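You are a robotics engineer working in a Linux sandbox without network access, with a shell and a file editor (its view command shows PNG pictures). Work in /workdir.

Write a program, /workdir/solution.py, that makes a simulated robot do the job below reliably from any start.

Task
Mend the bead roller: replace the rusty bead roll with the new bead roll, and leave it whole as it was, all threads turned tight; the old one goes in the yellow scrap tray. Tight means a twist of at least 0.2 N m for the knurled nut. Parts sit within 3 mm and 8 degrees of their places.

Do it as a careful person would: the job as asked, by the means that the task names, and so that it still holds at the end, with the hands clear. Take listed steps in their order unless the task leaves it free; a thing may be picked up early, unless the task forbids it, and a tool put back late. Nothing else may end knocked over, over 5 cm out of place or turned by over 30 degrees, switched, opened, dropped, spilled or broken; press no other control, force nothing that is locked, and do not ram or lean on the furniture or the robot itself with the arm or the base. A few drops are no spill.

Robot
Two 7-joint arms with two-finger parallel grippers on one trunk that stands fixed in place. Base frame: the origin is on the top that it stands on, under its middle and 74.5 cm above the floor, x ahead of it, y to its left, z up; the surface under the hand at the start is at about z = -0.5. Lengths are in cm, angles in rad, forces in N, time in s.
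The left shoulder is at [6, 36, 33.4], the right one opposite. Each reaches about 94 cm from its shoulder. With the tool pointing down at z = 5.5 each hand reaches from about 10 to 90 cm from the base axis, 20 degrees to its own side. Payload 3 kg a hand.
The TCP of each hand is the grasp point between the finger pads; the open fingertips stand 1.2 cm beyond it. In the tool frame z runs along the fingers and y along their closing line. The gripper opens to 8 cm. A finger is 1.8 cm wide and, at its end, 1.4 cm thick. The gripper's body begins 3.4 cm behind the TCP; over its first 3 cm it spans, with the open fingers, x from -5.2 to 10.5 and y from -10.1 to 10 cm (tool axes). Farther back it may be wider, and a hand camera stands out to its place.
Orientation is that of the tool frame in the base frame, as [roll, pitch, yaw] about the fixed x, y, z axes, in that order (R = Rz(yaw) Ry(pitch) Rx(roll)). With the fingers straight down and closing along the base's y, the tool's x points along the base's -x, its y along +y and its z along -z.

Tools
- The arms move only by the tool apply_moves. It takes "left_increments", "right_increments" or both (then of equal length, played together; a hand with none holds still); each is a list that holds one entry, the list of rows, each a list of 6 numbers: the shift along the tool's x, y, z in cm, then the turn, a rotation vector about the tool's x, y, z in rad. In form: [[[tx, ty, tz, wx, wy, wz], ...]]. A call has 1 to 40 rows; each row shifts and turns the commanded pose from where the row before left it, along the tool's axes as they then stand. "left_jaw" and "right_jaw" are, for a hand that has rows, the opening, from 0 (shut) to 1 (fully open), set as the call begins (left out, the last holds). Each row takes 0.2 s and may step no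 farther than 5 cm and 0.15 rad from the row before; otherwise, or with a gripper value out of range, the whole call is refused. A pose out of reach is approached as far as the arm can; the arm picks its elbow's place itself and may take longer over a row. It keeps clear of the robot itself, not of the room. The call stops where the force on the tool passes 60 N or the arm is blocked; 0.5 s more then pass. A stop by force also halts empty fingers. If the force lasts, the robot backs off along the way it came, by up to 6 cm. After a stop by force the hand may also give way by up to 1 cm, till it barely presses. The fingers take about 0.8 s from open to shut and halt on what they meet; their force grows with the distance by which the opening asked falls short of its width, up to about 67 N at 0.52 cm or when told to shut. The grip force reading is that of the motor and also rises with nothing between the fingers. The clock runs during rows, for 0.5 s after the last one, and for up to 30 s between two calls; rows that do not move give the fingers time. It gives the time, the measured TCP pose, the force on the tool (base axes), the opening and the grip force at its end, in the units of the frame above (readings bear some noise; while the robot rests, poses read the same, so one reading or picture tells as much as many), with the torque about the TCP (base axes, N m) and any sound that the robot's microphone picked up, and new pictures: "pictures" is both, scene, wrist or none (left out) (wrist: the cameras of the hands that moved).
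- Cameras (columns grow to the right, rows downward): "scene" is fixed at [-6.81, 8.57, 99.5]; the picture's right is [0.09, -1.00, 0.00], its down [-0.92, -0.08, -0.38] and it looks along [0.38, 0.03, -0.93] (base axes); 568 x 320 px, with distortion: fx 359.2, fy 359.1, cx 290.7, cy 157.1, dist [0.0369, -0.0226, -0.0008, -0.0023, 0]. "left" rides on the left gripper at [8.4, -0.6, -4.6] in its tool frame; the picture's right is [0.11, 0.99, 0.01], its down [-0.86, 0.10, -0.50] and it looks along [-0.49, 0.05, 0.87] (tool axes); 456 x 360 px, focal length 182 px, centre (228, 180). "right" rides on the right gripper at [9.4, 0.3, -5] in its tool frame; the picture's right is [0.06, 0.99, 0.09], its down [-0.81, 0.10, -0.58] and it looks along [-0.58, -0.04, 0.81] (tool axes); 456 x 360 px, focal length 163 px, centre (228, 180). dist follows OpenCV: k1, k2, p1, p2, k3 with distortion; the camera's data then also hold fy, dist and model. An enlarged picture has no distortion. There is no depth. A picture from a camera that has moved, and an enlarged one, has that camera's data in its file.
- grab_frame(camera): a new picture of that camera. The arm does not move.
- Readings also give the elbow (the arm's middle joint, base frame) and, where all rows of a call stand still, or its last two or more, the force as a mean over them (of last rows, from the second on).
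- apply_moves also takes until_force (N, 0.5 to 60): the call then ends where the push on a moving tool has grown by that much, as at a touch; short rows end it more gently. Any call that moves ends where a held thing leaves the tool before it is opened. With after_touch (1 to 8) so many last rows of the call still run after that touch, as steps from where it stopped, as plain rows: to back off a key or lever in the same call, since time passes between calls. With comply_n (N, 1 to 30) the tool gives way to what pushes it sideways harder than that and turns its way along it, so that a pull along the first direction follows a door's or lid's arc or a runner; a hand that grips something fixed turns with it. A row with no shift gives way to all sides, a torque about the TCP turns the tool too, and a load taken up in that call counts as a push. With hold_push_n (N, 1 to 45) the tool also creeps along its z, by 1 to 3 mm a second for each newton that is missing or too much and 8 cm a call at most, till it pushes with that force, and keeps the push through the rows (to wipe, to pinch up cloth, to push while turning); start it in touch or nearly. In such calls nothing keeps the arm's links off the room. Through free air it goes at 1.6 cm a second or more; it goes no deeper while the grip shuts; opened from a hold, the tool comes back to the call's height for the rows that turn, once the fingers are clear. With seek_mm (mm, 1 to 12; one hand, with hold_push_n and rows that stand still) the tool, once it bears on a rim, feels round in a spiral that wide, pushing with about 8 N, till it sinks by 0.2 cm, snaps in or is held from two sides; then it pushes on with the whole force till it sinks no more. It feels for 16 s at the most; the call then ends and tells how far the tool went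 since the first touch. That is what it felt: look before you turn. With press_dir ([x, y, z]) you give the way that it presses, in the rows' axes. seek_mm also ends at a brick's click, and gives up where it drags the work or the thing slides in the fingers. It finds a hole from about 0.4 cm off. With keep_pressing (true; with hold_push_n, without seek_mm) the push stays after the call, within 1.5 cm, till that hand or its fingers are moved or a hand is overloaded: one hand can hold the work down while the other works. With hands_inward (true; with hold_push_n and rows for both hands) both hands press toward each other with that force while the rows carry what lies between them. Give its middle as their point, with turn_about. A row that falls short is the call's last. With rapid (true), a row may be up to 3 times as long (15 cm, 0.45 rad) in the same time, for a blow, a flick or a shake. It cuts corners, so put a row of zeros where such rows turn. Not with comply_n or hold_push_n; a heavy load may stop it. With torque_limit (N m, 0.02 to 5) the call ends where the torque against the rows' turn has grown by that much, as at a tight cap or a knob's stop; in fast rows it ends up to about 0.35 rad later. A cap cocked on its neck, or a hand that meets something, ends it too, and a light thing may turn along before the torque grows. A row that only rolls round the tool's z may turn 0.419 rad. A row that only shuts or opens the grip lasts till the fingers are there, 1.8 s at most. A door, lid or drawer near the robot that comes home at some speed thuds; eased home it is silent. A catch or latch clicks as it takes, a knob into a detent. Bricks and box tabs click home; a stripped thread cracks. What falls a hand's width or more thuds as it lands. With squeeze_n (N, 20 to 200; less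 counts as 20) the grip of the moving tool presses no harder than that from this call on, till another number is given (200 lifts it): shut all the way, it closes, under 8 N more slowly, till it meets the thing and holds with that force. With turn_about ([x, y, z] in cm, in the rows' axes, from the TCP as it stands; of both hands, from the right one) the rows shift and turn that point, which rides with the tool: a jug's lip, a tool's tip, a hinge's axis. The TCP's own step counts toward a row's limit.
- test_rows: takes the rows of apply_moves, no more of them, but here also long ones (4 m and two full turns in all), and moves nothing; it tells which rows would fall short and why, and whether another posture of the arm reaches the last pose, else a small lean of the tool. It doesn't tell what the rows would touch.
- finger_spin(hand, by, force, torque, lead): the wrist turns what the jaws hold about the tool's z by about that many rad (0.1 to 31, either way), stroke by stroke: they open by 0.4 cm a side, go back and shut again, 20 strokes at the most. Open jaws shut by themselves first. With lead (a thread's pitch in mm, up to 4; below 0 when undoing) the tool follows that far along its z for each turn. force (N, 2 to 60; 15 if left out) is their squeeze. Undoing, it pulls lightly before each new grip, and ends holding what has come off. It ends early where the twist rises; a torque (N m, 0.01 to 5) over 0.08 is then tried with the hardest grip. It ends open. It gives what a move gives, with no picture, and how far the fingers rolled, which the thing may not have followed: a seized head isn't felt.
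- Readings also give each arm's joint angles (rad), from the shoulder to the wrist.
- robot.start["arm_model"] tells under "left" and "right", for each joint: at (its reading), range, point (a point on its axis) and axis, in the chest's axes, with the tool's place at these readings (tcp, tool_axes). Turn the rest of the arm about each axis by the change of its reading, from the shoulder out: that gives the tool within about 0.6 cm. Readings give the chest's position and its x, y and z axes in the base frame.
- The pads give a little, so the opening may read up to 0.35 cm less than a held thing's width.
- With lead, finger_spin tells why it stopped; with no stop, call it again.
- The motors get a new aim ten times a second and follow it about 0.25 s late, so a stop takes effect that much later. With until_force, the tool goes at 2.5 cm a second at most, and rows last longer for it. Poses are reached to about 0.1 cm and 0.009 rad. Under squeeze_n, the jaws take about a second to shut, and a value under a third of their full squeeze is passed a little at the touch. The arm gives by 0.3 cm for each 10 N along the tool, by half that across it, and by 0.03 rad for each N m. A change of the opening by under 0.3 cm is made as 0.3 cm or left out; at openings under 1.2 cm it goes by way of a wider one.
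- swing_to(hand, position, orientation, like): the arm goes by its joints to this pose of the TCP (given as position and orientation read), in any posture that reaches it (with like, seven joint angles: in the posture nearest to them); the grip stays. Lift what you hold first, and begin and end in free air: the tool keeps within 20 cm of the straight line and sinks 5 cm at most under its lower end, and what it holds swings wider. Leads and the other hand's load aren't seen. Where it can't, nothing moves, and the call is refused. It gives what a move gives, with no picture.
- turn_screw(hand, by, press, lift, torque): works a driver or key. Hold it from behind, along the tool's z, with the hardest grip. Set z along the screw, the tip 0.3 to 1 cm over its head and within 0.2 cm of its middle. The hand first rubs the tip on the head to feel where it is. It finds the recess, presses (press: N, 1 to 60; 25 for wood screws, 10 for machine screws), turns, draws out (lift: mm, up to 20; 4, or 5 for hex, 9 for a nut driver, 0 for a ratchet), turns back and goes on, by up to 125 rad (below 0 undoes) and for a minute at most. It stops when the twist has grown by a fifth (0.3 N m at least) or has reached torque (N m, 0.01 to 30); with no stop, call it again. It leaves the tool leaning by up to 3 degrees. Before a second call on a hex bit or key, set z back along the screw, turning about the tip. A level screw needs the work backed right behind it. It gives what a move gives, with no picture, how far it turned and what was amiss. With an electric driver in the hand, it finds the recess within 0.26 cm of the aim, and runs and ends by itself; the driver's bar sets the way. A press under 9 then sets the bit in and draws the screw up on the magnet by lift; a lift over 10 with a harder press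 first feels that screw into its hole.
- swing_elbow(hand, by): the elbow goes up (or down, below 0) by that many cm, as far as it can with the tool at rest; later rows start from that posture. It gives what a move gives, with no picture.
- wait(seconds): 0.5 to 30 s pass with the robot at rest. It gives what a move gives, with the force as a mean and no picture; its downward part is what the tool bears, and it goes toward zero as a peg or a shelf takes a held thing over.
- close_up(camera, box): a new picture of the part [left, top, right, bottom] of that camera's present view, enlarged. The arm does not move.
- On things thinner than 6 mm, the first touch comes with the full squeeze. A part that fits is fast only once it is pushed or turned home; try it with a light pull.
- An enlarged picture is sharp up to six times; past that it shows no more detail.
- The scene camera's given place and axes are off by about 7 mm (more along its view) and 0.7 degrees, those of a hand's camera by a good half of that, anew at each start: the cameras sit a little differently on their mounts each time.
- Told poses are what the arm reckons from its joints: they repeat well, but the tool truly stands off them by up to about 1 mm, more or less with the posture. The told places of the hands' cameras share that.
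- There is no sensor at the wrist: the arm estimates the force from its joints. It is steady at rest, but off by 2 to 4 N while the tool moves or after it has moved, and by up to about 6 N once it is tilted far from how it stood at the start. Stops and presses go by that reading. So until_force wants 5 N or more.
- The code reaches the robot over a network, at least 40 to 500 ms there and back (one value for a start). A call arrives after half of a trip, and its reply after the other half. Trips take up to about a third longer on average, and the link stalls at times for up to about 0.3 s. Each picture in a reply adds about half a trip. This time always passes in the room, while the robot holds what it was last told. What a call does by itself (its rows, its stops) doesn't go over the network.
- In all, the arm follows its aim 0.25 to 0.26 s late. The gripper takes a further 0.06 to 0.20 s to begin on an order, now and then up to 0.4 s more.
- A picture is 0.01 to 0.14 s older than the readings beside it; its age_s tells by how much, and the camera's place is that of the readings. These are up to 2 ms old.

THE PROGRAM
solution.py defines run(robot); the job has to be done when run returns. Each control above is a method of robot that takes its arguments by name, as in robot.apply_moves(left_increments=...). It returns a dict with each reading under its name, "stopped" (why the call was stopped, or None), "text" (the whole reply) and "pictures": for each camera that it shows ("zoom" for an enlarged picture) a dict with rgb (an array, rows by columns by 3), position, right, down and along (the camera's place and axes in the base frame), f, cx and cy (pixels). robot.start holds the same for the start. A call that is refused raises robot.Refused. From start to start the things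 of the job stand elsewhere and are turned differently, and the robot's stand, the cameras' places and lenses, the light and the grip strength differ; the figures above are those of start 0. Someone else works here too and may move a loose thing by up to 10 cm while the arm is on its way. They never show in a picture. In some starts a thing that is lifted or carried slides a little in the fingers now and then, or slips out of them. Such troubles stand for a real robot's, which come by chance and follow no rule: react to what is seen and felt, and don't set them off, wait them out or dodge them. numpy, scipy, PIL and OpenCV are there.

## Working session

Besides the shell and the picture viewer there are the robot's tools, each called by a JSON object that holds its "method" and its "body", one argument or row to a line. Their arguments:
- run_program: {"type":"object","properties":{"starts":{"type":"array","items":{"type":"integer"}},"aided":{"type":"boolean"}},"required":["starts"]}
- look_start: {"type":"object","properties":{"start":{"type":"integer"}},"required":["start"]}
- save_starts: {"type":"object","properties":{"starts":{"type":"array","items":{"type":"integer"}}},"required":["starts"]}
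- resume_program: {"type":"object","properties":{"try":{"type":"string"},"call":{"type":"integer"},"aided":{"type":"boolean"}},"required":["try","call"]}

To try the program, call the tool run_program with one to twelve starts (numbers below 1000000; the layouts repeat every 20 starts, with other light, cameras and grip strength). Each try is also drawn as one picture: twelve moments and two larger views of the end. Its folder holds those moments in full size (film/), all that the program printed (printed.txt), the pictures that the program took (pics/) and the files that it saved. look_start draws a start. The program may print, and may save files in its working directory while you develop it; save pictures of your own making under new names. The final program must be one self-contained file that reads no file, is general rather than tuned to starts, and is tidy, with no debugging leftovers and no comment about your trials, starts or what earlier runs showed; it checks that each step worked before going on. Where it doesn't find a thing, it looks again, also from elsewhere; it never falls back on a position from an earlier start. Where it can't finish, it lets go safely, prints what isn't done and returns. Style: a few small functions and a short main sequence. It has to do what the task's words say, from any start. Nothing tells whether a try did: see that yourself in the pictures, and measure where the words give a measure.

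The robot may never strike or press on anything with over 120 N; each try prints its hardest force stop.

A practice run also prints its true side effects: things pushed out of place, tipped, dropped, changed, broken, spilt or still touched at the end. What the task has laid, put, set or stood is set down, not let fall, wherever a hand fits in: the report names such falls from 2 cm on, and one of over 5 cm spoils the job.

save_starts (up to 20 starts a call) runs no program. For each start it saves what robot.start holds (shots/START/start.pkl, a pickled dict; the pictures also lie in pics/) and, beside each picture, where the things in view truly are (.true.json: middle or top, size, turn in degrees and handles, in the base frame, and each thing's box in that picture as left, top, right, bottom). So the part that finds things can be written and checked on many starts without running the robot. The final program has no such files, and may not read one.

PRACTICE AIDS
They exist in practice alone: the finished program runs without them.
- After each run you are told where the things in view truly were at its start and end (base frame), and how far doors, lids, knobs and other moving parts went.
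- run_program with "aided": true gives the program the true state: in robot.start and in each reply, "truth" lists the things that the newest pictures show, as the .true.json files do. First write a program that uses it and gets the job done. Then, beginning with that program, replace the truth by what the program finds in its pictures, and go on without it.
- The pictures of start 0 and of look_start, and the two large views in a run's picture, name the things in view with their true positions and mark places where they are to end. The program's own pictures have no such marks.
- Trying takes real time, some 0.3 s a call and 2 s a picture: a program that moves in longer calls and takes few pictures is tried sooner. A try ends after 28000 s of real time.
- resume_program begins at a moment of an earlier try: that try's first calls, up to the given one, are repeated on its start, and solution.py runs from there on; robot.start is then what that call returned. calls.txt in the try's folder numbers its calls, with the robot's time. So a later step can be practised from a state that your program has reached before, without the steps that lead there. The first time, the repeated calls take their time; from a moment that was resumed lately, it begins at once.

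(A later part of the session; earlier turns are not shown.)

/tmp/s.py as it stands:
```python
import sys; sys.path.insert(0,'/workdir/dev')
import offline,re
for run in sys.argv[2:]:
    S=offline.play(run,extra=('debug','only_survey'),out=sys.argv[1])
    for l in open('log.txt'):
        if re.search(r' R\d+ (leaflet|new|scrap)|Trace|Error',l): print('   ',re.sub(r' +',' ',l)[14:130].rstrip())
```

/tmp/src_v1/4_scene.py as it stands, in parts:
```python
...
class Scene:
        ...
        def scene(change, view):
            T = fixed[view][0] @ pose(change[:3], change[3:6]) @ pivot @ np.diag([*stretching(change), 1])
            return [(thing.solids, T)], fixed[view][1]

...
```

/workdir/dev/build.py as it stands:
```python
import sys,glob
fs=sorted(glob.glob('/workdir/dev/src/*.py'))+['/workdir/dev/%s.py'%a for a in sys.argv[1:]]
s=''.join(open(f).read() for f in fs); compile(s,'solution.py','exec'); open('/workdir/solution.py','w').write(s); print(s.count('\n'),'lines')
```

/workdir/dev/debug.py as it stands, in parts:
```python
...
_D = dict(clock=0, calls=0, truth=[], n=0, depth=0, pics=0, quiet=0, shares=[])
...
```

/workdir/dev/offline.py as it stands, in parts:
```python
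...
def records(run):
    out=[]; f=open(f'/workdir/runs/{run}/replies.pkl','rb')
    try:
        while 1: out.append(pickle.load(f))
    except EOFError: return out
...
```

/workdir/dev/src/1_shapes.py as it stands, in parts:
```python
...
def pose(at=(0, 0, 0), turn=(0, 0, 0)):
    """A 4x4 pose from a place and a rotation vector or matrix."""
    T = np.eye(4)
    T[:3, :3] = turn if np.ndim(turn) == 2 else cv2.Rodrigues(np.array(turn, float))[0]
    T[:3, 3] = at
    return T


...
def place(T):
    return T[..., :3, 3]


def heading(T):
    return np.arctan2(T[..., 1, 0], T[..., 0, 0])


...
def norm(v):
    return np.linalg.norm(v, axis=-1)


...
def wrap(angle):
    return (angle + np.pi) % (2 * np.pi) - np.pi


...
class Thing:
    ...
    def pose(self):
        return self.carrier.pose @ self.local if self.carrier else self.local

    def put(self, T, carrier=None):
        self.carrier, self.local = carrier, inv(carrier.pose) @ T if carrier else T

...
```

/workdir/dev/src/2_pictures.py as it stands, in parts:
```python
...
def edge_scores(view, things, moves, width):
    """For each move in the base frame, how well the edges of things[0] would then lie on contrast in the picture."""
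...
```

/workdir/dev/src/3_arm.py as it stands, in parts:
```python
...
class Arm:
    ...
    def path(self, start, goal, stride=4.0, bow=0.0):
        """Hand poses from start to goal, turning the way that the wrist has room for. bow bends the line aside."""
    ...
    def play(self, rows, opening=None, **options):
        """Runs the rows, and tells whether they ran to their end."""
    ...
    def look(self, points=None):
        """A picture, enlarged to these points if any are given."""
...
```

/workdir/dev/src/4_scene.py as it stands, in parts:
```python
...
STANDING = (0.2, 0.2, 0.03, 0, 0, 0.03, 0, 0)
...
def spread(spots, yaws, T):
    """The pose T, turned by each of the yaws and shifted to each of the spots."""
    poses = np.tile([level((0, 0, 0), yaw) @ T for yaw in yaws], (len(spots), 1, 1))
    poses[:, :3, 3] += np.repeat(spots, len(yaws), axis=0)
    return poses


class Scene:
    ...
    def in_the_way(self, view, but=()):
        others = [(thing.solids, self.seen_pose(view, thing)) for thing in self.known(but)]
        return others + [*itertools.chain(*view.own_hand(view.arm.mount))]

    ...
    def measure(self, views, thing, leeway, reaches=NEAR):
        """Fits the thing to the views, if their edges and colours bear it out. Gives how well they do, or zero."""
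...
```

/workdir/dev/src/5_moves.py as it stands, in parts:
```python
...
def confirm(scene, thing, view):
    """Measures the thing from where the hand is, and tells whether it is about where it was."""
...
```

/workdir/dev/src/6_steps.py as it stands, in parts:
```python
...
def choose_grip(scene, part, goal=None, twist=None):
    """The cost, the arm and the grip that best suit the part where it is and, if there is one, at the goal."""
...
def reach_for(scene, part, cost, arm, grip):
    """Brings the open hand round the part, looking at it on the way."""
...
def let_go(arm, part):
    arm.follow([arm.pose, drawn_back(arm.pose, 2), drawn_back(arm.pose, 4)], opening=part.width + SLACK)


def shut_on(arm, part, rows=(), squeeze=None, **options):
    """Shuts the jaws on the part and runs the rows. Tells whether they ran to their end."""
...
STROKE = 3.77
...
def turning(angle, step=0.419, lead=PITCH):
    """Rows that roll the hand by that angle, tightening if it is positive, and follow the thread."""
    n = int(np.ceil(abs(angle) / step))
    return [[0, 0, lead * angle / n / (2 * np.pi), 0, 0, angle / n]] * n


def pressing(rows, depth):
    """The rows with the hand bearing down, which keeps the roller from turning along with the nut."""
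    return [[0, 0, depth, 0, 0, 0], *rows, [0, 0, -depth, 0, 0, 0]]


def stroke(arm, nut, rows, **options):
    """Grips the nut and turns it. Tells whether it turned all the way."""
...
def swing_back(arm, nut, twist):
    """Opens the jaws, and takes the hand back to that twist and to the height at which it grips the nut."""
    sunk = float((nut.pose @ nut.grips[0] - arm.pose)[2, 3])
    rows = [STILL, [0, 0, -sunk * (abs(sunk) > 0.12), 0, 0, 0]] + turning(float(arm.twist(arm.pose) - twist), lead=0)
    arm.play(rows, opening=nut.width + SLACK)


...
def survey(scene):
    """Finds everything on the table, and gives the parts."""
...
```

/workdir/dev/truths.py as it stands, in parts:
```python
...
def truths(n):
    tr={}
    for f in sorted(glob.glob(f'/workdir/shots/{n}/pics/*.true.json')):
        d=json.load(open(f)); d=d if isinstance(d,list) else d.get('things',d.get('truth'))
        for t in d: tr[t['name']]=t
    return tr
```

```bash
cd /workdir && cat dev/debug.py dev/dry.py dev/lg.py dev/offline.py dev/frame.py; ls runs | tail -30; ls runs/028_start26 | head -30
```

```text
# ================================================================ debugging wrapper (development only)
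import time as _time, pickle as _pickle, traceback as _tb, os as _os
np.set_printoptions(precision=2, suppress=True, linewidth=200)
_D = dict(clock=0, calls=0, truth=[], n=0, depth=0, pics=0, quiet=0, shares=[])
_LOG = open('log.txt', 'w'); _REC = open('replies.pkl', 'wb')
def _log(*a):
    print('%6.1f %3d' % (_D['clock'], _D['calls']), ' ' * _D['depth'], *a, file=_LOG, flush=True)
_NAMES = {'bead roller': 'bead roller frame', 'keeper': 'bearing keeper', 'rusty roll': 'rusty bead roll', 'new roll': 'new bead roll', 'leaflet': 'bead roller leaflet'}
def _err(thing):
    if thing.lost: return 'lost'
    c = apply(thing.pose, thing.middle)
    ts = [t for t in _D['truth'] if t['name'] == _NAMES.get(thing.name, thing.name) and 'centre' in t]
    if not ts: return 'at %s' % c
    t = min(ts, key=lambda t: norm(c - t['centre']))
    return 'ERR %s yaw %.0f tilt %s/%.0f' % (c - t['centre'], np.degrees(wrap(2 * (heading(thing.pose) - np.radians(t['yaw']))) / 2), t['tilt'], np.degrees(tilt(thing.pose)))
def _record(k, kw, r):
    r = dict(r); r['pictures'] = {c: {a: b for a, b in p.items() if a != 'rgb'} for c, p in (r.get('pictures') or {}).items()}
    _pickle.dump((k, kw, r), _REC); _REC.flush()
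class _Robot:
    def __init__(s, r): s.r = r; s.start = r.start; s.Refused = r.Refused; _record('start', {}, r.start)
    def __getattr__(s, k):
        f = getattr(s.r, k)
        def g(**kw):
            try: r = f(**kw)
            except s.Refused as e:
                _log('!! REFUSED', k, e); _record(k, kw, dict(refused=str(e))); raise
            _record(k, kw, r); _D['calls'] += 1; _D['clock'] = r.get('clock', _D['clock'])
            if r.get('pictures'):
                _D['pics'] += 1; names = {t['name'] for t in r.get('truth') or []}
                _D['truth'] = (r.get('truth') or []) + [t for t in _D['truth'] if t['name'] not in names]
            else:
                h = kw.get('hand') or ('left' if 'left_increments' in kw else 'right')
                if h + '_position' in r:
                    rows = kw.get(h + '_increments', [[]])[0]
                    _log('.', k[:6], h[0], len(rows), {a: (round(b, 2) if isinstance(b, float) else b) for a, b in kw.items() if 'incr' not in a and a not in ('hand', 'turn_about', 'position', 'orientation', 'like')} or '', np.array(r[h + '_position']), 'F', np.array(r[h + '_ft_force']), 'Mz', r[h + '_moment'][2], 'w', r[h + '_gripper_width'], 'q', np.array(r[h + '_joint angles']), (r['stopped'] or '')[:150], *[l for l in r['text'].split('\n') if 'sound' in l or 'heard' in l or 'short' in l])
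            return r
        return g
def _trace(name):
    f = globals()[name]
    def g(*a, **k):
        _log('>', name, *[x.name for x in a if isinstance(x, (Thing, Arm))]); _D['depth'] += 1
        try:
            r = f(*a, **k)
            if isinstance(r, (bool, float, np.floating, np.bool_)): _log('=', name, round(float(r), 3))
            return r
        except Trouble as t:
            if not hasattr(t, 'told'): t.told = 1; _log('!! TROUBLE', t)
            raise
        finally: _D['depth'] -= 1
    g.__name__ = name; globals()[name] = g
for _n in 'overlook size_up withdraw unscrew lay_aside scrap fit start_thread screw_on find inspect turn_over put_on_mat reach_for lift lower holds_fast guide_in'.split():
    if _n in globals(): _trace(_n)
_share = share
def share(*a):
    r = _share(*a); _D['shares'] = _D['shares'][-1:] + [r]; return r
_edge_votes = edge_votes
def edge_votes(view, things, which):
    _D['last'] = _D.get('last', [])[-3:] + [(view, things)]; return _edge_votes(view, things, which)
def _overlay(pairs, name):
    ims = []
    for view, things in pairs:
        im = (255 * (view.rgb / 255.) ** 0.7).astype(np.uint8)
        pts, nr = edge_points(view, things, 0, 3) if things else ([], [])
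        if len(pts):
            px = view.pixels(apply(things[0][1], pts)); g, w = nearest_edges(view, px, nr, 3)
            for p, ok in zip(px.round().astype(int), (abs(g) < 1.2) & (w > 0.2)): im[p[1], p[0]] = (0, 255, 0) if ok else (255, 0, 0)
        ims.append(cv2.resize(im, (456, 360), interpolation=cv2.INTER_AREA) if len(pairs) > 1 else im)
    cv2.imwrite(name, np.hstack(ims)[..., ::-1], [cv2.IMWRITE_JPEG_QUALITY, 92])
_measure = Scene.measure
def _m(self, views, thing, leeway, reaches=NEAR):
    before = thing.local.copy(); t = _time.process_time()
    ok = _measure(self, views, thing, leeway, reaches)
    if _D['quiet']:
        _D['tries'].append((round(float(ok), 2), np.array(_D['shares']), _err(thing))); return ok
    d = inv(before) @ thing.local; _D['n'] += 1
    _log('m%03d' % _D['n'], thing.name, 'OK' if ok else 'NO', getattr(thing.carrier, 'name', '-')[:5], 'sc', np.array(_D['shares']), 'd', place(thing.local) - place(before), np.round(turn_of(d), 3).tolist(), _err(thing), '%.1fs' % (_time.process_time() - t))
    _overlay(_D['last'][-len(views):], 'm%03d.jpg' % _D['n'])
    return ok
Scene.measure = _m
_recognise = Scene.recognise
def _r(self, views, thing, guesses, *a):
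    t = _time.process_time(); _D['quiet'] += 1; _D['tries'] = []
    try: ok = _recognise(self, views, thing, guesses, *a)
    finally: _D['quiet'] -= 1
    _D['n'] += 1; tries = sorted(_D['tries'], key=lambda x: -x[1] @ (1, .45))
    _log('R%03d' % _D['n'], thing.name, 'OK' if ok else 'NO', len(guesses), len(tries), _err(thing), '%.1fs' % (_time.process_time() - t), *['%s' % x[1] for x in tries[:3]])
    _overlay([(v.zoom, [] if thing.lost else [(thing.solids, v.zoom.from_base @ thing.pose)] + self.in_the_way(v.zoom, [thing])) for v in views], 'm%03d.jpg' % _D['n'])
    return ok
Scene.recognise = _r
_choose = choose_grip
def choose_grip(scene, part, *a, **k):
    t = _time.process_time(); cost, arm, grip = _choose(scene, part, *a, **k); h = part.pose @ grip
    _log('grip %.1f' % cost, arm.name, place(h), 'in part', place(grip), 'lean %.2f twist %.2f strain %.2f clear %.2f' % (lean(h), arm.twist(h), arm.strain(h), scene.clearance(apply(h, hand_points(part.width + SLACK)), [part])), '%.1fs' % (_time.process_time() - t))
    return cost, arm, grip
_scene_init = Scene.__init__
def _i(self, robot):
    _D['scene'] = self; _scene_init(self, robot)
Scene.__init__ = _i
_run = run
def run(robot):
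    t = _time.time()
    try: _run(_Robot(robot))
    except Exception: _log(_tb.format_exc()); print(_tb.format_exc()[-700:])
    print('clock %.0f calls %d pics %d real %.0f cpu %.0f' % (_D['clock'], _D['calls'], _D['pics'], _time.time() - t, _time.process_time()))
"""dry.py OUT RUN...: survey from the tape, then a purely kinematic robot (no vision) to smoke-test the planning"""
import sys; sys.path.insert(0,'/workdir/dev')
import offline, numpy as np, re, types
from scipy.spatial.transform import Rotation
class Kin:
    class Refused(Exception): pass
    def __init__(s,S,scene):
        s.S=S; s.scene=scene; s.start={}; s.T={a.name:a.pose.copy() for a in scene.arms}; s.w={a.name:a.opening for a in scene.arms}; s.t=0; s.worst=[]
    def apply_moves(s,**kw):
        S=s.S; h='left' if 'left_increments' in kw else 'right'; arm=s.scene.arms[h=='left']; stopped=None
        if h+'_jaw' in kw: s.w[h]=8*kw[h+'_jaw'] or 2.8
        for r in kw[h+'_increments'][0]:
            assert all(isinstance(v,(int,float)) for v in r), r
            assert S.norm(r[:3])<=5 and (S.norm(r[3:])<=0.15 or S.norm(r[3:5])==0 and abs(r[5])<=.4191), r
            s.T[h]=s.T[h]@S.pose(r[:3],r[3:]); s.t+=.2
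            if 'until_force' not in kw and S.norm(r[:3])>2.1:
                s.worst.append((round(float(s.scene.clearance(S.apply(s.T[h],S.hand_points(s.w[h],arm.load)),[arm.load])),2),round(float(arm.strain(s.T[h])),2),S._D['calls']))
        if kw.get('torque_limit')==.5: stopped='torque'
        out=dict(clock=s.t,stopped=stopped,text='')
        for n,T in s.T.items(): out.update({n+'_position':T[:3,3].copy(),n+'_orientation':Rotation.from_matrix(T[:3,:3]).as_euler('xyz'),n+'_gripper_width':s.w[n],n+'_joint angles':[0]*7,n+'_ft_force':[0]*3,n+'_moment':[0]*3})
        return out
def setup(run,out):
    S=offline.module(out=out); tape=offline.Tape(run); scene=S.Scene(S._Robot(tape)); travel=S.travel
    def taped(scene,arm,goal,**k):
        while tape.recs[tape.n+1][0]=='apply_moves': arm.play([S.STILL])
    S.travel=taped; parts=S.survey(scene); S.travel=travel
    lower=S.lower; S.lower=lambda arm,hand,beyond=0: lower(arm,hand,0)
    kin=Kin(S,scene)
    for a in scene.arms: a.robot=S._Robot(kin)
    S.Arm.look=lambda self,points=None: types.SimpleNamespace(arm=self)
    S.Scene.measure=lambda *a,**k: 1.3
    S.holds_fast=lambda arm: bool(arm.load) or arm.pose[2,3]>(scene.seat(parts[0][0])@parts[0][0].grips[0])[2,3]+.7
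    S.survey=lambda scene: parts
    return S,scene,parts,kin
if __name__=='__main__':
    for run in sys.argv[2:]:
        try: S,scene,parts,kin=setup(run,sys.argv[1])
        except offline.End as e: print(run,e); continue
        spots=[]; f=S.put_on_mat
        def p(scene,arm,**k):
            part=arm.load; f(scene,arm,**k); spots.append('%s%s'%(part.name[:3],S.place(part.pose)[:2].round().astype(int)))
        S.put_on_mat=p
        S.mend(scene,[]); S.withdraw(scene)
        g=re.findall(r'grip (\S+) (\w).*\n.*reach_for',open('log.txt').read())
        print(run,' '.join(a+b for a,b in g),'|',*spots,'| clear',min(kin.worst),'strain',max(kin.worst,key=lambda w:w[1]))
"""lg.py RUN from to : compact log lines;  lg.py RUN t [before after]: around troubles"""
import sys,re
L=open('/workdir/runs/%s/log.txt'%sys.argv[1]).read().split('\n')
def short(l,q='q' in sys.argv):
    if not q: l=re.sub(r' q \[.*?\]','',l)
    l=re.sub(r'stopped in row (\d+) \(\w+ hand\): ',r'STOP\1 ',l).replace('the force on the tool changed by as much as was asked','touch')
    l=re.sub(r'; the commanded pose.*','',l).replace('apply_ ','').replace("'",'').replace('until_force','uf').replace('squeeze_n','sq').replace('right_','').replace('left_','').replace('torque_limit','tl')
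    return re.sub(r' +',' ',l).replace('[ ','[').replace(' ]',']')[:210]
if sys.argv[2]=='t':
    b,a=int(sys.argv[3]),int(sys.argv[4]); keep=set(); n=0
    for i,l in enumerate(L):
        if 'TROUBLE' in l and n<int((sys.argv+[99])[5]): keep|=set(range(max(0,i-b),min(len(L),i+a+1))); n+=1
    for i in sorted(keep): print(('' if i-1 in keep else '--\n')+short(L[i]))
else:
    for l in L:
        w=l.split()
        if len(w)>1 and w[1].isdigit() and int(sys.argv[2])<=int(w[1])<=int(sys.argv[3]): print(short(l))
"""offline.py RUN [upto]: run the present source on the recorded replies of a run (log in /workdir/runs/off/). As a module: play(run, upto) -> S"""
import sys, os, glob, pickle, types, numpy as np
sys.path.insert(0,'/workdir/dev')
from PIL import Image
class End(BaseException): pass
def records(run):
    out=[]; f=open(f'/workdir/runs/{run}/replies.pkl','rb')
    try:
        while 1: out.append(pickle.load(f))
    except EOFError: return out
class Tape:
    class Refused(Exception): pass
    def __init__(s, run, upto=10**9):
        s.recs=records(run); s.dir=f'/workdir/runs/{run}/pics/'; s.upto=upto; s.n=0; s.calls=0
        s.pics=[p for p in sorted(glob.glob(s.dir+'*.png'), key=lambda p:int(os.path.basename(p).split('_')[0])) if not os.path.basename(p).startswith('000_')]
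        s.start=s.recs[0][2]
        for c,p in s.start['pictures'].items(): p['rgb']=np.array(Image.open(s.dir+f'000_{c}.png').convert('RGB'))
    def __getattr__(s,k):
        def g(**kw):
            s.n+=1
            if s.calls>=s.upto or s.n>=len(s.recs): raise End('end')
            k0,kw0,r=s.recs[s.n]
            if k0!=k: raise End('differs at call %d: %s, was %s'%(s.calls+1,k,k0))
            if 'refused' in r: raise s.Refused(r['refused'])
            s.calls+=1; r=dict(r); r['pictures']={c:dict(p,rgb=np.array(Image.open(s.pics.pop(0)).convert('RGB'))) for c,p in r['pictures'].items()}
            return r
        return g
def module(extra=('debug',), out='off'):
    d='/workdir/runs/'+out; os.makedirs(d,exist_ok=True); os.chdir(d)
    for f in glob.glob('m*.jpg'): os.remove(f)
    S=types.ModuleType('S')
    for f in sorted(glob.glob('/workdir/dev/src/*.py'))+['/workdir/dev/%s.py'%e for e in extra]: exec(compile(open(f).read(),f,'exec'),S.__dict__)
    S.VIEWS=[]; init=S.View.__init__
    def i(self,*a): init(self,*a); self.call=S._D['calls']; S.VIEWS.append(self); del S.VIEWS[:-40]
    S.View.__init__=i
    return S
def play(run, upto=10**9, extra=('debug',), out='off'):
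    S=module(extra,out)
    try: S.run(Tape(run,upto))
    except End as e: print(run, e)
    S.scene=S._D['scene']; return S
if __name__=='__main__': play(sys.argv[1], int((sys.argv+[10**9])[2]), ('debug',*sys.argv[3:]))
"""when does the frame truly move?"""
import sys; sys.path.insert(0,'/workdir/dev')
import offline, numpy as np
for run in sys.argv[1:]:
    last=None; n=0; out=[]
    for k,kw,r in offline.records(run):
        if k!='start' and 'refused' not in r: n+=1
        for t in r.get('truth') or []:
            if t['name']=='bead roller frame' and 'centre' in t and r.get('pictures'):
                v=np.array([*t['centre'][:2],t['yaw']/10])
                if last is not None and abs(v-last).max()>0.12: out.append('%d-%d %s'%(m,n,((v-last)*(1,1,10)).round(2)))
                last=v; m=n
    print(run,*out)
021_start28
021_start29
021_start30
022_start4
022_start7
022_start8
022_start9
023_start4
023_start7
023_start8
023_start9
024_start4
024_start7
024_start8
024_start9
025_start12
025_start13
025_start14
025_start4
025_start8
026_start13
026_start26
026_start30
027_start26
027_start4
027_start8
028_start26
028_start8
off
off2
calls.txt
film
film.png
log.txt
m001.jpg
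m002.jpg
m003.jpg
m004.jpg
m005.jpg
m006.jpg
m007.jpg
m008.jpg
m009.jpg
m010.jpg
m011.jpg
m012.jpg
m013.jpg
m014.jpg
m015.jpg
m016.jpg
m017.jpg
m018.jpg
m019.jpg
m020.jpg
m021.jpg
m022.jpg
m023.jpg
m024.jpg
m025.jpg
m026.jpg
```

```bash
cd /workdir && for r in 027_start26 027_start4 027_start8 028_start26 028_start8; do echo $r; cat runs/$r/printed.txt; done; python3 dev/lg.py 028_start8 28 200 | cut -c1-190 | head -70
```

```text
027_start26
Giving up: the bead roller was not where it had been. Not done: the whole job.
clock 152 calls 65 pics 33 real 190 cpu 17
027_start4
nut (-16.0, -90.0, 10.6) over seat 0.07
open 0.15 pressed -0.14
0.6 -1 -0.13@-12/-90 -0.01@-6/-90 -0.15@-2/-90 -0.05@3/-90 -0.08@8/-90
0.6 1 0.00@4/-90 0.06@0/-90 0.06@-4/-90 0.08@-4/-90 0.15@-8/-90 0.37@-12/-90 0.24@-15/-90 0.49@-19/-90
after -0.09
nut (-18.0, -92.0, 10.6) over seat 0.08
open 0.16 pressed -0.02
0.9 -1 -0.12@-15/-91 -0.06@-10/-91 -0.08@-5/-91 0.04@-1/-91 0.04@4/-91
0.9 1 0.23@0/-91 0.29@-4/-91 0.13@-4/-91 0.18@-5/-91 0.07@-8/-91 0.17@-12/-91 0.16@-16/-91 0.38@-19/-92
after -0.17
The bead roller is mended.
clock 232 calls 146 pics 66 real 387 cpu 13
027_start8
nut (-17.0, -158.0, 10.3) over seat 0.08
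open 0.24 pressed 0.11
0.6 -1 -0.21@-13/-158 -0.15@-8/-158 -0.12@-4/-158 0.02@1/-158 0.04@5/-158
0.6 1 0.02@1/-158 0.01@-3/-158 -0.25@-8/-158 0.16@-12/-158 0.14@-16/-158 0.10@-19/-159 0.19@-21/-162 0.36@-22/-165
after -0.13
nut (-18.0, -168.0, 10.3) over seat 0.05
open 0.32 pressed -0.06
0.9 -1 -0.06@-18/-168 -0.22@-14/-168 -0.40@-10/-168 -0.20@-5/-168 -0.11@-1/-168
0.9 1 -0.05@-5/-168 -0.14@-9/-168 0.17@-13/-168 0.28@-18/-168 0.33@-20/-170 0.05@-23/-171 0.35@-24/-174 0.27@-25/-178
after -0.31
The bead roller is mended.
clock 220 calls 160 pics 78 real 363 cpu 23
028_start26
the bead roller was not where it had been
0.3 0/-97 -21/-126 -20/-136 -20/-143 -20/-143
Giving up: the fingers missed the knurled nut. Not done: the whole job.
clock 278 calls 133 pics 74 real 306 cpu 23
028_start8
0.3 162/-159 -19/-159 -22/-164 -24/-174 -24/-174
1.0 129/-174 -16/-174 -22/-179 -24/171 -24/171
The bead roller is mended.
clock 196 calls 141 pics 82 real 255 cpu 26
 41.4 28 . r 2 {jaw: 0.5} [16.02 8.73 18.12] F [-0.8 1.2 -1.5] Mz 0.07 w 4.01 
 41.4 29 m007 bead roller OK - sc [0.92 0.75] d [-0.03 0.01 -0.] [0.0, 0.0, 0.001] ERR [-0.03 0.02 0.01] yaw 0 tilt 0/0 0.1s
 41.4 30 m008 knurled nut OK bead sc [0.88 1.] d [0.02 -0.01 0.21] [0.0, 0.0, 0.003] ERR [0.06 -0. -0.06] yaw 19 tilt 0/0 0.0s
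 43.9 31 . r 4 {uf: 9} [15.91 8.81 14.35] F [0.9 1.8 -1.3] Mz 0.18 w 4.01 
 43.9 32 m009 bead roller OK - sc [0.9 0.74] d [0.04 0. 0.] [0.0, 0.0, -0.0] ERR [0.01 0.02 0.01] yaw 0 tilt 0/0 0.1s
 43.9 33 m010 knurled nut OK bead sc [0.85 1.] d [0. -0.02 0.03] [-0.0, -0.0, -0.0] ERR [0.09 0.02 -0.03] yaw 19 tilt 0/0 0.0s
 46.5 34 . r 8 {uf: 9} [16.01 8.83 11.38] F [0.5 1.5 0.6] Mz 0.33 w 4.01 
 50.5 35 . r 12 {sq: 20, tl: 0.3, jaw: 0.0} [15.97 8.82 11.31] F [-3.3 3.7 -0.3] Mz 0.29 w 2.84 
 53.5 36 . r 11 {jaw: 0.5} [16.04 8.8 11.3] F [1.1 0.7 -0.2] Mz 0.14 w 4.04 
 57.3 37 . r 12 {sq: 20, tl: 0.3, jaw: 0.0} [16.1 8.86 11.19] F [2.5 2.1 0.5] Mz 0.04 w 2.83 
 60.3 38 . r 11 {jaw: 0.5} [16.06 8.78 11.19] F [0.7 0.5 -0.3] Mz 0.08 w 4.03 
 63.6 39 . r 12 {sq: 20, tl: 0.3, jaw: 0.0} [16. 8.86 11.06] F [-1. 1.8 -0.2] Mz 0.12 w 2.75 STOP8 the torque grew by the amount asked
 69.4 40 . r 23 {sq: 200, tl: 0.5, jaw: 0.0} [16.02 9.03 11.01] F [0.1 -0.3 2.5] Mz 0.2 w 2.7 STOP16 the torque grew by the amount asked
 70.8 41 . r 3 {jaw: 0.5} [15.99 9. 14.98] F [0.2 0.4 0.1] Mz 0.05 w 4.0 
 70.8 42 m011 bead roller OK - sc [0.94 0.72] d [0.1 0.09 0.] [0.0, 0.0, -0.015] ERR [0.01 0.01 0.01] yaw -0 tilt 0/0 0.1s
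 70.8 43 m012 knurled nut OK bead sc [0.89 0.96] d [0. 0.02 -0.01] [-0.0, 0.0, 0.005] ERR [0.05 -0.01 -0.03] yaw 19 tilt 0/0 0.0s
 70.8 45 grip 1.7 right [16.05 8.99 11.14] in part [0. 0. 1.55] lean 0.00 twist -0.20 strain 0.00 clear 0.39 0.0s
 70.8 45 > reach_for knurled nut right
 75.0 46 . r 1 {jaw: 0.5} [16.12 9.04 18.17] F [0.2 1.7 0.4] Mz -0.01 w 4.0 
 75.0 47 m013 bead roller OK - sc [0.87 0.75] d [-0. 0.01 -0.] [0.0, 0.0, -0.0] ERR [0.01 0.01 0.01] yaw -0 tilt 0/0 0.1s
 75.0 48 m014 knurled nut OK bead sc [0.84 1.] d [-0.01 0.01 0.01] [-0.0, 0.0, 0.002] ERR [0.05 -0. -0.02] yaw 19 tilt 0/0 0.0s
 77.5 49 . r 4 {uf: 9} [16.02 8.97 14.17] F [0.2 1.1 1.3] Mz 0.29 w 4.0 
 77.5 50 m015 bead roller OK - sc [0.94 0.69] d [0.01 -0.01 -0.] [0.0, 0.0, -0.0] ERR [0.02 -0. 0.01] yaw -0 tilt 0/0 0.1s
 77.5 51 m016 knurled nut OK bead sc [0.9 1.] d [0. 0.02 0.02] [-0.0, 0.0, 0.005] ERR [0.07 -0.04 -0.] yaw 19 tilt 0/0 0.0s
 80.2 52 . r 8 {uf: 9} [16.03 8.92 11.19] F [0.7 0.2 -0.1] Mz 0.2 w 4.0 
 82.7 53 . r 8 {sq: 200, jaw: 0.0} [16.02 9.04 11.18] F [-0.3 3.4 2.7] Mz 0.64 w 2.7 
 85.2 56 . r 8 {sq: 200, jaw: 0.0} [16.1 8.96 11.15] F [3.5 2.5 0.6] Mz 0.46 w 2.7 
 86.8 59 . r 3 {jaw: 0.5} [15.99 8.89 15.18] F [-0.5 1.5 -0.5] Mz 0.02 w 4.0 
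 86.8 62 m017 bead roller NO - sc [0.36 0.52] d [0. 0. 0.] [0.0, 0.0, 0.0] ERR [-0.48 1.9 0.01] yaw 15 tilt 0/0 0.1s
 86.8 62 m018 bead roller NO - sc [0.36 0.51] d [0. 0. 0.] [0.0, 0.0, 0.0] ERR [-0.48 1.9 0.01] yaw 15 tilt 0/0 0.1s
 86.8 62 > find bead roller
 88.5 63 . r 3 [16.06 8.95 24.03] F [-0.6 0.6 0.1] Mz 0.01 w 4.0 
 90.7 64 . r 4 {jaw: 0.62} [16.46 12.09 27.93] F [-0.7 0. 0.3] Mz 0.03 w 5.0 
 94.5 66 . r 15 {jaw: 0.62} [24.05 8.89 27.93] F [0.5 2.2 0.1] Mz 0.02 w 5.0 
 98.3 68 . r 15 {jaw: 0.62} [19.97 8.85 27.89] F [0. 0.5 0.1] Mz 0.18 w 5.0 
 102.1 70 . r 15 {jaw: 0.62} [16.06 9.01 28.08] F [0. 0.1 -0.2] Mz 0.12 w 5.0 
 102.1 71 > inspect bead roller
 106.7 72 . r 17 {jaw: 0.62} [30.15 13.77 26.83] F [0.1 0.6 -0.6] Mz 0.07 w 5.0 
 110.2 75 . r 13 {jaw: 0.62} [24.02 10.09 24.32] F [0. 0.9 0.5] Mz 0.14 w 5.0 
 113.7 78 . r 13 {jaw: 0.62} [32.08 9.94 29.33] F [0.3 0.8 0.8] Mz 0.07 w 5.0 
 117.4 81 . r 14 {jaw: 0.62} [31.95 10.02 26.79] F [-0.5 0.8 -1.] Mz 0.25 w 5.0 
 117.4 83 R019 bead roller OK 4 4 ERR [0.02 0.04 -0.] yaw -0 tilt 0/0 2.3s [0.88 0.85] [0.83 0.83] [0.83 0.82]
 117.4 83 = inspect 1.0
 117.4 85 > screw_on knurled nut
 117.4 85 grip 0.4 right [31.51 10.64 11.09] in part [0. 0. 1.55] lean 0.00 twist 1.91 strain 0.00 clear 0.35 0.0s
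 117.4 85 > reach_for knurled nut right
 121.7 86 . r 3 {jaw: 0.5} [31.43 10.68 18.] F [0.8 1. 0.1] Mz 0.09 w 4.0 
 121.7 87 m020 bead roller OK - sc [0.92 0.88] d [-0. -0.04 -0.] [0.0, 0.0, 0.002] ERR [0.02 -0.01 -0.01] yaw 0 tilt 0/0 0.1s
 121.7 88 m021 knurled nut OK bead sc [0.8 1.] d [0.01 -0.03 0.21] [0.0, -0.0, -0.004] ERR [-0.01 0.04 -0.07] yaw 51 tilt 0/0 0.0s
 124.2 89 . r 4 {uf: 9} [31.53 10.58 14.35] F [0.2 0.6 -0.7] Mz 0.25 w 4.0 
 124.2 90 m022 bead roller OK - sc [0.95 0.85] d [0.04 0.01 -0.] [0.0, 0.0, -0.001] ERR [0.06 0.01 -0.01] yaw 0 tilt 0/0 0.1s
 124.2 91 m023 knurled nut OK bead sc [0.8 1.] d [-0.02 0.01 0.03] [0.0, -0.0, 0.004] ERR [0.05 0.05 -0.04] yaw 51 tilt 0/0 0.0s
 126.8 92 . r 8 {uf: 9} [31.55 10.61 11.34] F [0.4 1.2 -0.6] Mz 0.33 w 4.0 
 130.6 93 . r 12 {sq: 20, tl: 0.3, jaw: 0.0} [31.54 10.62 11.25] F [0.1 0. 1.] Mz 0.07 w 2.82 
 133.6 94 . r 11 {jaw: 0.5} [31.55 10.6 11.25] F [0.5 1.5 0.1] Mz 0.07 w 4.01 
 138.9 95 . r 12 {sq: 20, tl: 0.3, jaw: 0.0} [31.52 10.63 11.15] F [0. -0.7 0.4] Mz 0.2 w 2.78 
 142.1 96 . r 12 {jaw: 0.5} [31.58 10.59 11.18] F [1. 0.5 -0.2] Mz 0.0 w 3.98 
 145.1 97 . r 12 {sq: 20, tl: 0.3, jaw: 0.0} [31.59 10.57 11.14] F [-1.2 0.1 2.5] Mz 0.14 w 2.74 STOP6 the torque grew by the amount asked
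 152.4 98 . r 23 {sq: 200, tl: 0.5, jaw: 0.0} [31.62 10.63 11.11] F [-1.2 0.3 -0.4] Mz 0.22 w 2.71 STOP19 the torque grew by the amount asked
 153.8 99 . r 3 {jaw: 0.5} [31.62 10.66 15.13] F [0.4 1.4 -0.1] Mz 0.01 w 4.01 
 153.8 100 m024 bead roller OK - sc [0.93 0.82] d [-0. 0.12 -0.] [0.0, 0.0, -0.001] ERR [0.06 0.03 -0.01] yaw 0 tilt 0/0 0.1s
 153.8 101 m025 knurled nut OK bead sc [0.82 0.97] d [-0.01 0.01 0.] [-0.0, -0.0, 0.004] ERR [0.06 0.05 -0.02] yaw 16 tilt 0/0 0.0s
 153.8 103 grip 1.4 right [31.56 10.75 11.15] in part [0. 0. 1.55] lean 0.00 twist -0.18 strain 0.00 clear 0.41 0.0s
 153.8 103 > reach_for knurled nut right
 156.0 104 . r 5 {jaw: 0.5} [31.62 10.78 18.12] F [0.5 0.5 0.4] Mz 0.05 w 4.01 
 156.0 105 m026 bead roller OK - sc [0.88 0.78] d [-0. -0.02 -0.] [0.0, 0.0, 0.003] ERR [0.06 0.01 -0.01] yaw 0 tilt 0/0 0.1s
 156.0 106 m027 knurled nut OK bead sc [0.85 1.] d [-0. 0.01 -0.01] [-0.0, -0.0, 0.001] ERR [0.06 0.04 -0.03] yaw 16 tilt 0/0 0.0s
 158.5 107 . r 4 {uf: 9} [31.53 10.68 14.21] F [2.4 1.1 -0.1] Mz 0.27 w 4.01 
 158.5 108 m028 bead roller OK - sc [0.95 0.71] d [0.01 0.01 0.01] [0.0, 0.0, -0.002] ERR [0.06 0.01 -0.] yaw 0 tilt 0/0 0.1s
 158.5 109 m029 knurled nut OK bead sc [0.88 1.] d [-0. 0.01 0.02] [-0.0, -0.001, 0.004] ERR [0.07 0.02 -0.] yaw 17 tilt 0/0 0.0s
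```

```bash
cd /workdir && cat dev/truths.py; python3 -c "
import sys; sys.path.insert(0,'dev')
from truths import truths
import numpy as np
for n in range(20):
    t=truths(n)
    if n==0: print(t if not isinstance(t,dict) else list(t.items())[:2])
" | cut -c1-1500
```

```text
import json,glob,numpy as np
def truths(n):
    tr={}
    for f in sorted(glob.glob(f'/workdir/shots/{n}/pics/*.true.json')):
        d=json.load(open(f)); d=d if isinstance(d,list) else d.get('things',d.get('truth'))
        for t in d: tr[t['name']]=t
    return tr
[('bead roller frame', {'name': 'bead roller frame', 'centre': [28.7, 10.1, 5.0], 'size': [19.7, 10.8, 10.9], 'yaw': -125.0, 'tilt': 0, 'foot_top_z': [-0.5, 10.4], 'box': [256, 144, 331, 213]}), ('new bead roll', {'name': 'new bead roll', 'centre': [27.6, 41.7, 2.5], 'size': [11.8, 3.6, 3.6], 'yaw': 37.0, 'tilt': 12, 'foot_top_z': [0.0, 5.0], 'box': [173, 151, 196, 187]})]
```

```bash
cd /workdir && python3 dev/lg.py 027_start8 100 160 | grep ' \. r' | cut -c1-150 | head -50; python3 - <<'E'
import sys; sys.path.insert(0,'dev')
from truths import truths
import numpy as np
for n in range(20):
    t=truths(n); f=t['bead roller frame']; c=np.array(f['centre'][:2]); a=np.radians(f['yaw']); d=np.array([np.cos(a),np.sin(a)])*7.8
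    p=sorted([c+d,c-d],key=lambda p:p[1])
    l=t.get('bead roller leaflet',{})
    print(n,c,f['yaw']%180,p[0].round(),p[1].round(),'dL',[round(np.linalg.norm(x-(6,36))) for x in p],'dR',[round(np.linalg.norm(x-(6,-36))) for x in p],l.get('centre'),l.get('yaw'))
E
```

```text
 151.8 102 . r 4 {uf: 9} [15.34 11.1 14.] F [0.4 0.8 0.3] Mz 0.26 w 4.02 
 154.4 105 . r 8 {uf: 9} [15.37 10.98 11.18] F [0.9 1.3 0.7] Mz 0.32 w 4.02 
 156.0 107 . r 4 [15.36 10.98 11.19] F [0.8 1.3 0.7] Mz 0.32 w 4.02 
 157.4 108 . r 2 {sq: 200, jaw: 0.0} [15.39 11.12 11.23] F [-0.9 -4.7 22.5] Mz 0.2 w 2.74 
 158.8 109 . r 4 [15.4 11.16 11.21] F [0.2 -1.7 19.2] Mz 0.26 w 2.74 
 160.7 110 . r 7 [15.38 11.21 11.17] F [-3.4 -4.2 23.1] Mz 0.26 w 2.7 
 162.8 112 . r 7 [15.38 11.22 11.16] F [-1.3 -1.6 18.7] Mz 0.1 w 2.7 
 164.9 114 . r 7 [15.38 11.22 11.15] F [-0.3 0.2 17.7] Mz -0.08 w 2.7 
 167.0 116 . r 7 [15.38 11.22 11.14] F [-1.3 0.1 15.4] Mz 0.12 w 2.7 
 169.1 118 . r 7 [15.38 11.22 11.13] F [0.8 -0.7 18.7] Mz 0.21 w 2.7 
 171.2 120 . r 7 [15.38 11.22 11.12] F [-1.6 -2.1 17.6] Mz 0.27 w 2.7 
 173.3 122 . r 7 [15.38 11.23 11.09] F [-1.3 -0.9 16.2] Mz 0.18 w 2.7 
 175.4 124 . r 7 [15.39 11.23 11.08] F [-0.1 -0.5 19.1] Mz 0.49 w 2.7 
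 177.5 126 . r 7 [15.39 11.25 11.07] F [-0.8 -0.8 20.6] Mz 0.6 w 2.7 
 179.6 128 . r 7 [15.36 11.32 11.07] F [-0.7 0. 20.1] Mz 0.65 w 2.71 
 181.9 130 . r 7 [15.38 11.32 11.06] F [-0.2 3.7 15.6] Mz 0.37 w 2.71 
 184.0 132 . r 7 [15.38 11.26 11.04] F [0.6 -0.9 17.9] Mz 0.67 w 2.71 
 186.1 134 . r 7 [15.39 11.28 11.02] F [0.6 -0.5 17.4] Mz 0.59 w 2.71 
 187.0 136 . r 1 [15.36 11.06 11.01] F [1.1 5.8 -0.8] Mz 0.54 w 2.71 
 188.3 137 . r 3 {jaw: 0.5} [15.38 11.04 15.2] F [0.7 0.6 -2.4] Mz 0.01 w 4.01 
 189.7 138 . r 4 [15.38 11.04 15.21] F [0.7 0.4 -2.2] Mz 0.01 w 4.01 
 191.2 140 . r 3 [15.38 10.95 24.06] F [-0.3 1.7 0.4] Mz 0.06 w 4.01 
 194.1 141 . r 2 {jaw: 0.62} [20.39 14.38 27.98] F [-0.4 0.8 -0.2] Mz 0.0 w 5.01 
 197.8 143 . r 14 {jaw: 0.62} [19.28 11.05 27.94] F [0.5 -0.4 -0.3] Mz 0.13 w 5.01 
 201.4 145 . r 14 {jaw: 0.62} [19.43 11.02 27.93] F [-0.1 0.8 0.3] Mz 0.0 w 5.01 
 205.2 147 . r 15 {jaw: 0.62} [15.35 11.04 27.9] F [0.3 1.5 -0.2] Mz 0.07 w 5.01 
 209.8 149 . r 17 {jaw: 0.62} [30.01 15.68 26.86] F [-0.5 1.6 -0.9] Mz -0.03 w 5.01 
 213.2 152 . r 13 {jaw: 0.62} [23.98 12.01 24.36] F [-0.2 0.9 -0.4] Mz 0.22 w 5.01 
 216.7 155 . r 13 {jaw: 0.62} [32.02 11.99 29.27] F [-0.5 1.9 -1.3] Mz 0.12 w 5.01 
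 220.4 158 . r 14 {jaw: 0.62} [31.98 7.97 26.91] F [1.9 0.9 0.2] Mz 0.11 w 5.01 
0 [28.7 10.1] 55.0 [24.  4.] [33. 16.] dL [37, 33] dR [44, 59] [52.5, 5.5, 12.8] -91.0
1 [22.5 11. ] 55.0 [18.  5.] [27. 17.] dL [34, 28] dR [42, 57] [51.7, 9.4, 13.1] -92.0
2 [21.3  1.1] 98.0 [22. -7.] [20.  9.] dL [46, 31] dR [34, 47] [51.5, 12.4, 13.2] -85.0
3 [28.9 21.4] 65.0 [26. 14.] [32. 28.] dL [29, 27] dR [54, 70] [56.7, 19.9, 12.5] -92.0
4 [27.5 10.3] 90.0 [28.  3.] [28. 18.] dL [40, 28] dR [44, 58] [52.9, 17.2, 13.2] -91.0
5 [23.1 11.1] 110.0 [26.  4.] [20. 18.] dL [38, 23] dR [44, 56] [61.7, 14.3, 13.0] -94.0
6 [35.9  1.4] 82.0 [35. -6.] [37.  9.] dL [51, 41] dR [41, 55] [57.6, 1.4, 12.7] -95.0
7 [26.4 15.1] 105.0 [28.  8.] [24. 23.] dL [36, 23] dR [49, 61] [49.1, 11.8, 13.2] -96.0
8 [23.2 11.6] 21.0 [16.  9.] [30. 14.] dL [29, 33] dR [46, 56] [52.9, 8.8, 13.0] -85.0
9 [37.5 18.6] 104.0 [39. 11.] [36. 26.] dL [42, 31] dR [58, 69] [59.2, 10.1, 13.0] -91.0
10 [33.5 10.3] 47.0 [28.  5.] [39. 16.] dL [38, 38] dR [46, 61] [58.8, 16.8, 13.2] -90.0
11 [19.  18.1] 84.0 [18. 10.] [20. 26.] dL [28, 17] dR [48, 63] [58.0, 9.8, 12.9] -93.0
12 [35.7 -2. ] 94.0 [ 36. -10.] [35.  6.] dL [55, 42] dR [40, 51] [61.6, -0.9, 13.2] -94.0
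13 [34.1  8.2] 69.0 [31.  1.] [37. 15.] dL [43, 37] dR [45, 60] [58.4, 20.9, 12.5] -92.0
14 [28.2 11.6] 75.0 [26.  4.] [30. 19.] dL [38, 30] dR [45, 60] [56.5, 14.6, 13.2] -90.0
15 [38.8 10.3] 72.0 [36.  3.] [41. 18.] dL [45, 40] dR [49, 64] [59.7, 2.8, 12.6] -90.0
16 [21.6 15.5] 175.0 [29. 15.] [14. 16.] dL [32, 21] dR [56, 53] [50.7, 3.2, 12.5] -98.0
17 [25.1  5.2] 17.0 [18.  3.] [33.  7.] dL [35, 39] dR [41, 51] [55.6, 21.2, 12.9] -79.0
18 [25.8 10.5] 36.0 [19.  6.] [32. 15.] dL [33, 33] dR [44, 57] [60.8, 15.6, 13.0] -91.0
19 [31.6  9.6] 11.0 [24.  8.] [39. 11.] dL [33, 42] dR [48, 58] [59.8, 8.3, 13.2] -90.0
```

```bash
cd /workdir && python3 - <<'E'
import sys,glob,os; sys.path.insert(0,'dev')
import offline, numpy as np
for d in sorted(glob.glob('runs/02[1-6]_*/replies.pkl')):
    run=d.split('/')[1]
    if run[:3] in ('022','023'): continue
    first={}; last={}; fr=None
    for i,(k,kw,r) in enumerate(offline.records(run)):
        if not r.get('pictures'): continue
        T=r.get('truth') or []
        for t in T:
            if t['name']=='bead roller frame' and 'centre' in t: fr=t
        for t in T:
            if t['name']=='knurled nut' and fr and 'centre' in t:
                a=np.radians(fr['yaw']); s=int(np.sign(np.dot(np.subtract(t['centre'],fr['centre'])[:2],(np.cos(a),np.sin(a)))))
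                v=int((t['yaw']-fr['yaw']+180)%360-180)
                if i<33: first.setdefault(s,v)
                last[s]=v
    print(run,first,last if run[:3]!='021' else '')
E
```

```text
021_start20 {-1: 22, 1: -38} 
021_start21 {-1: -44, 1: 14} 
021_start22 {-1: 161, 1: 121} 
021_start23 {-1: 0, 1: 0} 
021_start25 {-1: -117, 1: 158} 
021_start26 {-1: 0, 1: 0} 
021_start27 {-1: -115, 1: -108} 
021_start28 {-1: 129, 1: 162} 
021_start29 {-1: 0, 1: -107} 
021_start30 {-1: 0, 1: 0} 
024_start4 {-1: 51, 1: 131} {-1: 38, 1: -113}
024_start7 {-1: -115, 1: -108} {-1: 151, 1: 75}
024_start8 {-1: 129, 1: 162} {-1: -82, 1: -46}
024_start9 {-1: 0, 1: -107} {-1: 125, 1: 129}
025_start12 {-1: 0, 1: 30} {-1: -17, 1: -15}
025_start13 {-1: -98, 1: -6} {-1: -24, 1: -20}
025_start14 {-1: 45, 1: 0} {-1: -17, 1: -16}
025_start4 {-1: 51, 1: 131} {-1: -16, 1: -12}
025_start8 {-1: 129, 1: 162} {-1: -11, 1: -20}
026_start13 {-1: -98, 1: -6} {-1: -98, 1: -6}
026_start26 {-1: 0, 1: 0} {-1: 0, 1: 14}
026_start30 {-1: 0, 1: 0} {-1: -5, 1: -3}
```

View /workdir/runs/028_start8/film.png

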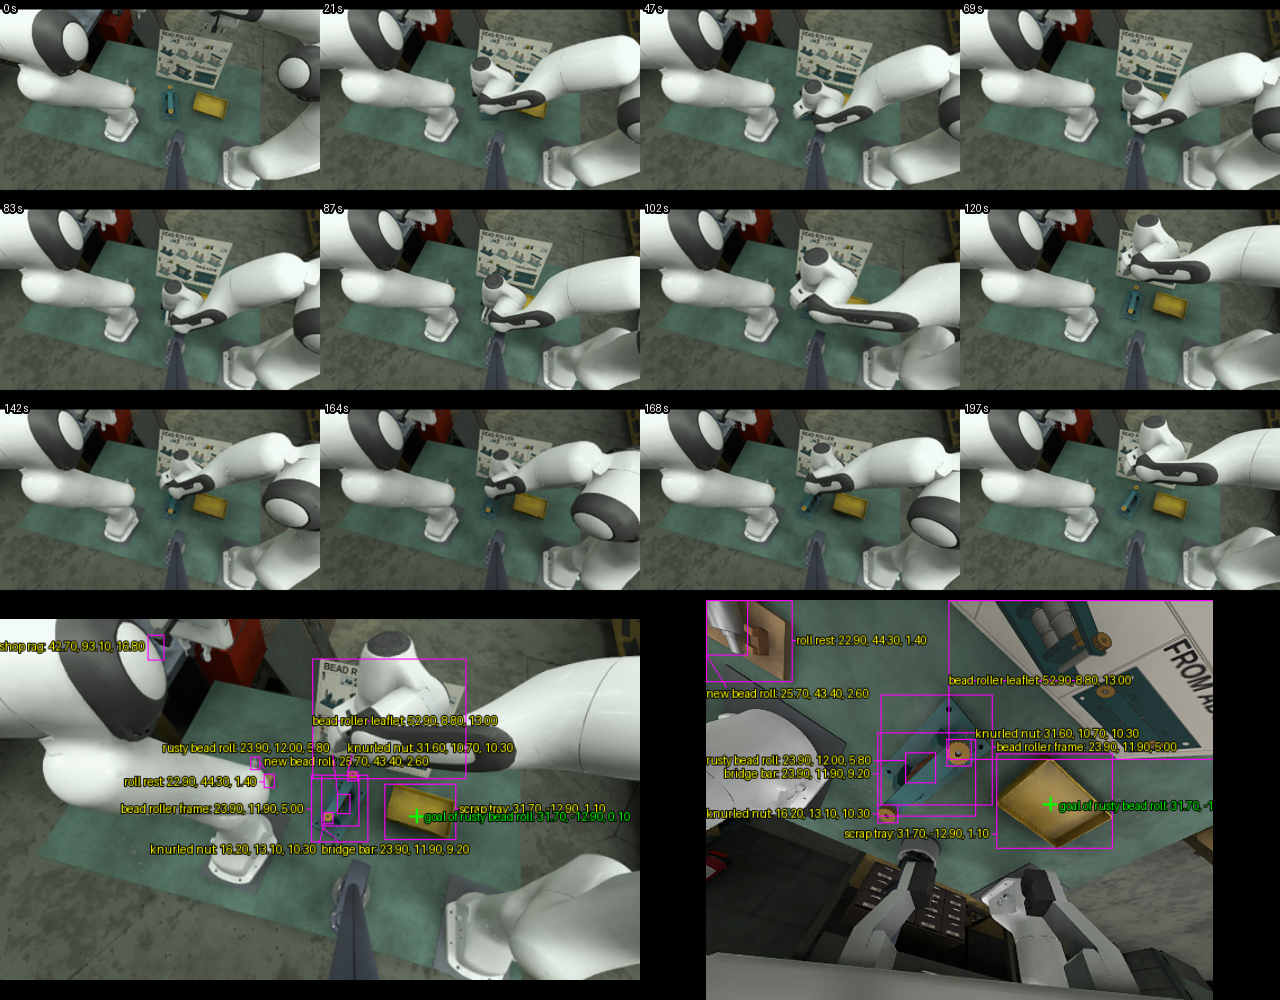

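```bash
cd /workdir && cat > dev/torque.py <<'E'
def turned_along(scene, arm, nut):
    view, frame, pivot = arm.look(), scene.frame, place(nut.pose)
    yaws = np.linspace(-0.4, 0.4, 161)
    moves = spread([pivot], yaws, pose(-pivot))
    best = edge_scores(view, [(frame.solids, view.from_base @ frame.pose), *scene.in_the_way(view, [frame])], moves, 0.1).argmax()
    frame.put(moves[best] @ frame.pose)
    scene.measure([view], frame, STANDING)
    return yaws[best]
_note = Arm.note
def _n2(self, r): _note(self, r); self.Mz = r[self.name + '_moment'][2]; self.F = r[self.name + '_ft_force']
Arm.note = _n2
def mend(scene, steps):
    nuts = survey(scene)[0]; f = open('data.txt', 'w')
    for nut, press in zip(nuts, (1.6, 0.2)):
        arm = scene.arms[0]
        def rel():
            t = _D['truth']
            n = min((x for x in t if x['name'] == 'knurled nut'), key=lambda x: norm(x['centre'] - place(nut.pose)))
            f = [x for x in t if x['name'] == 'bead roller frame'][0]
            return (n['yaw'] - f['yaw'] + 180) % 360 - 180, f['yaw']
        reach_for(scene, nut, *choose_grip(scene, nut, twist=STROKE / 2))
        for _ in range(8):
            if not stroke(arm, nut, pressing(turning(STROKE), 0.3), squeeze=20, torque_limit=0.3):
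                arm.look()
                if -40 < rel()[0] < 5: break
            swing_back(arm, nut, STROKE / 2)
        print('fast', rel(), file=f)
        swing_back(arm, nut, 0)
        turned_along(scene, arm, nut)
        stroke(arm, nut, pressing(turning(-1.2, .1), 0.6), squeeze=200)
        shut_on(arm, nut, [[0, 0, press / 4, 0, 0, 0]] * 4, squeeze=200)
        turned_along(scene, arm, nut)
        h0, c, t0 = heading(scene.frame.pose), 0, heading(arm.pose)
        for i in range(24):
            arm.play(turning(0.1)); Mz, F = arm.Mz, arm.F; c += .1
            turned_along(scene, arm, nut)
            d = wrap(heading(scene.frame.pose) - h0)
            print(press, i, *rel(), 'seen %.1f Mz %.2f lag %.2f' % (np.degrees(d), Mz, wrap(heading(arm.pose) - t0 + c) / .03), F, file=f, flush=True)
            if d < -.1 or Mz > 1.4: break
        arm.play([[0, 0, -press, 0, 0, 0]])
        let_go(arm, nut)
        confirm(scene, scene.frame, arm.look()); print(press, rel())
def withdraw(scene): pass
E
python3 dev/build.py debug torque
```

```text
1497 lines
```

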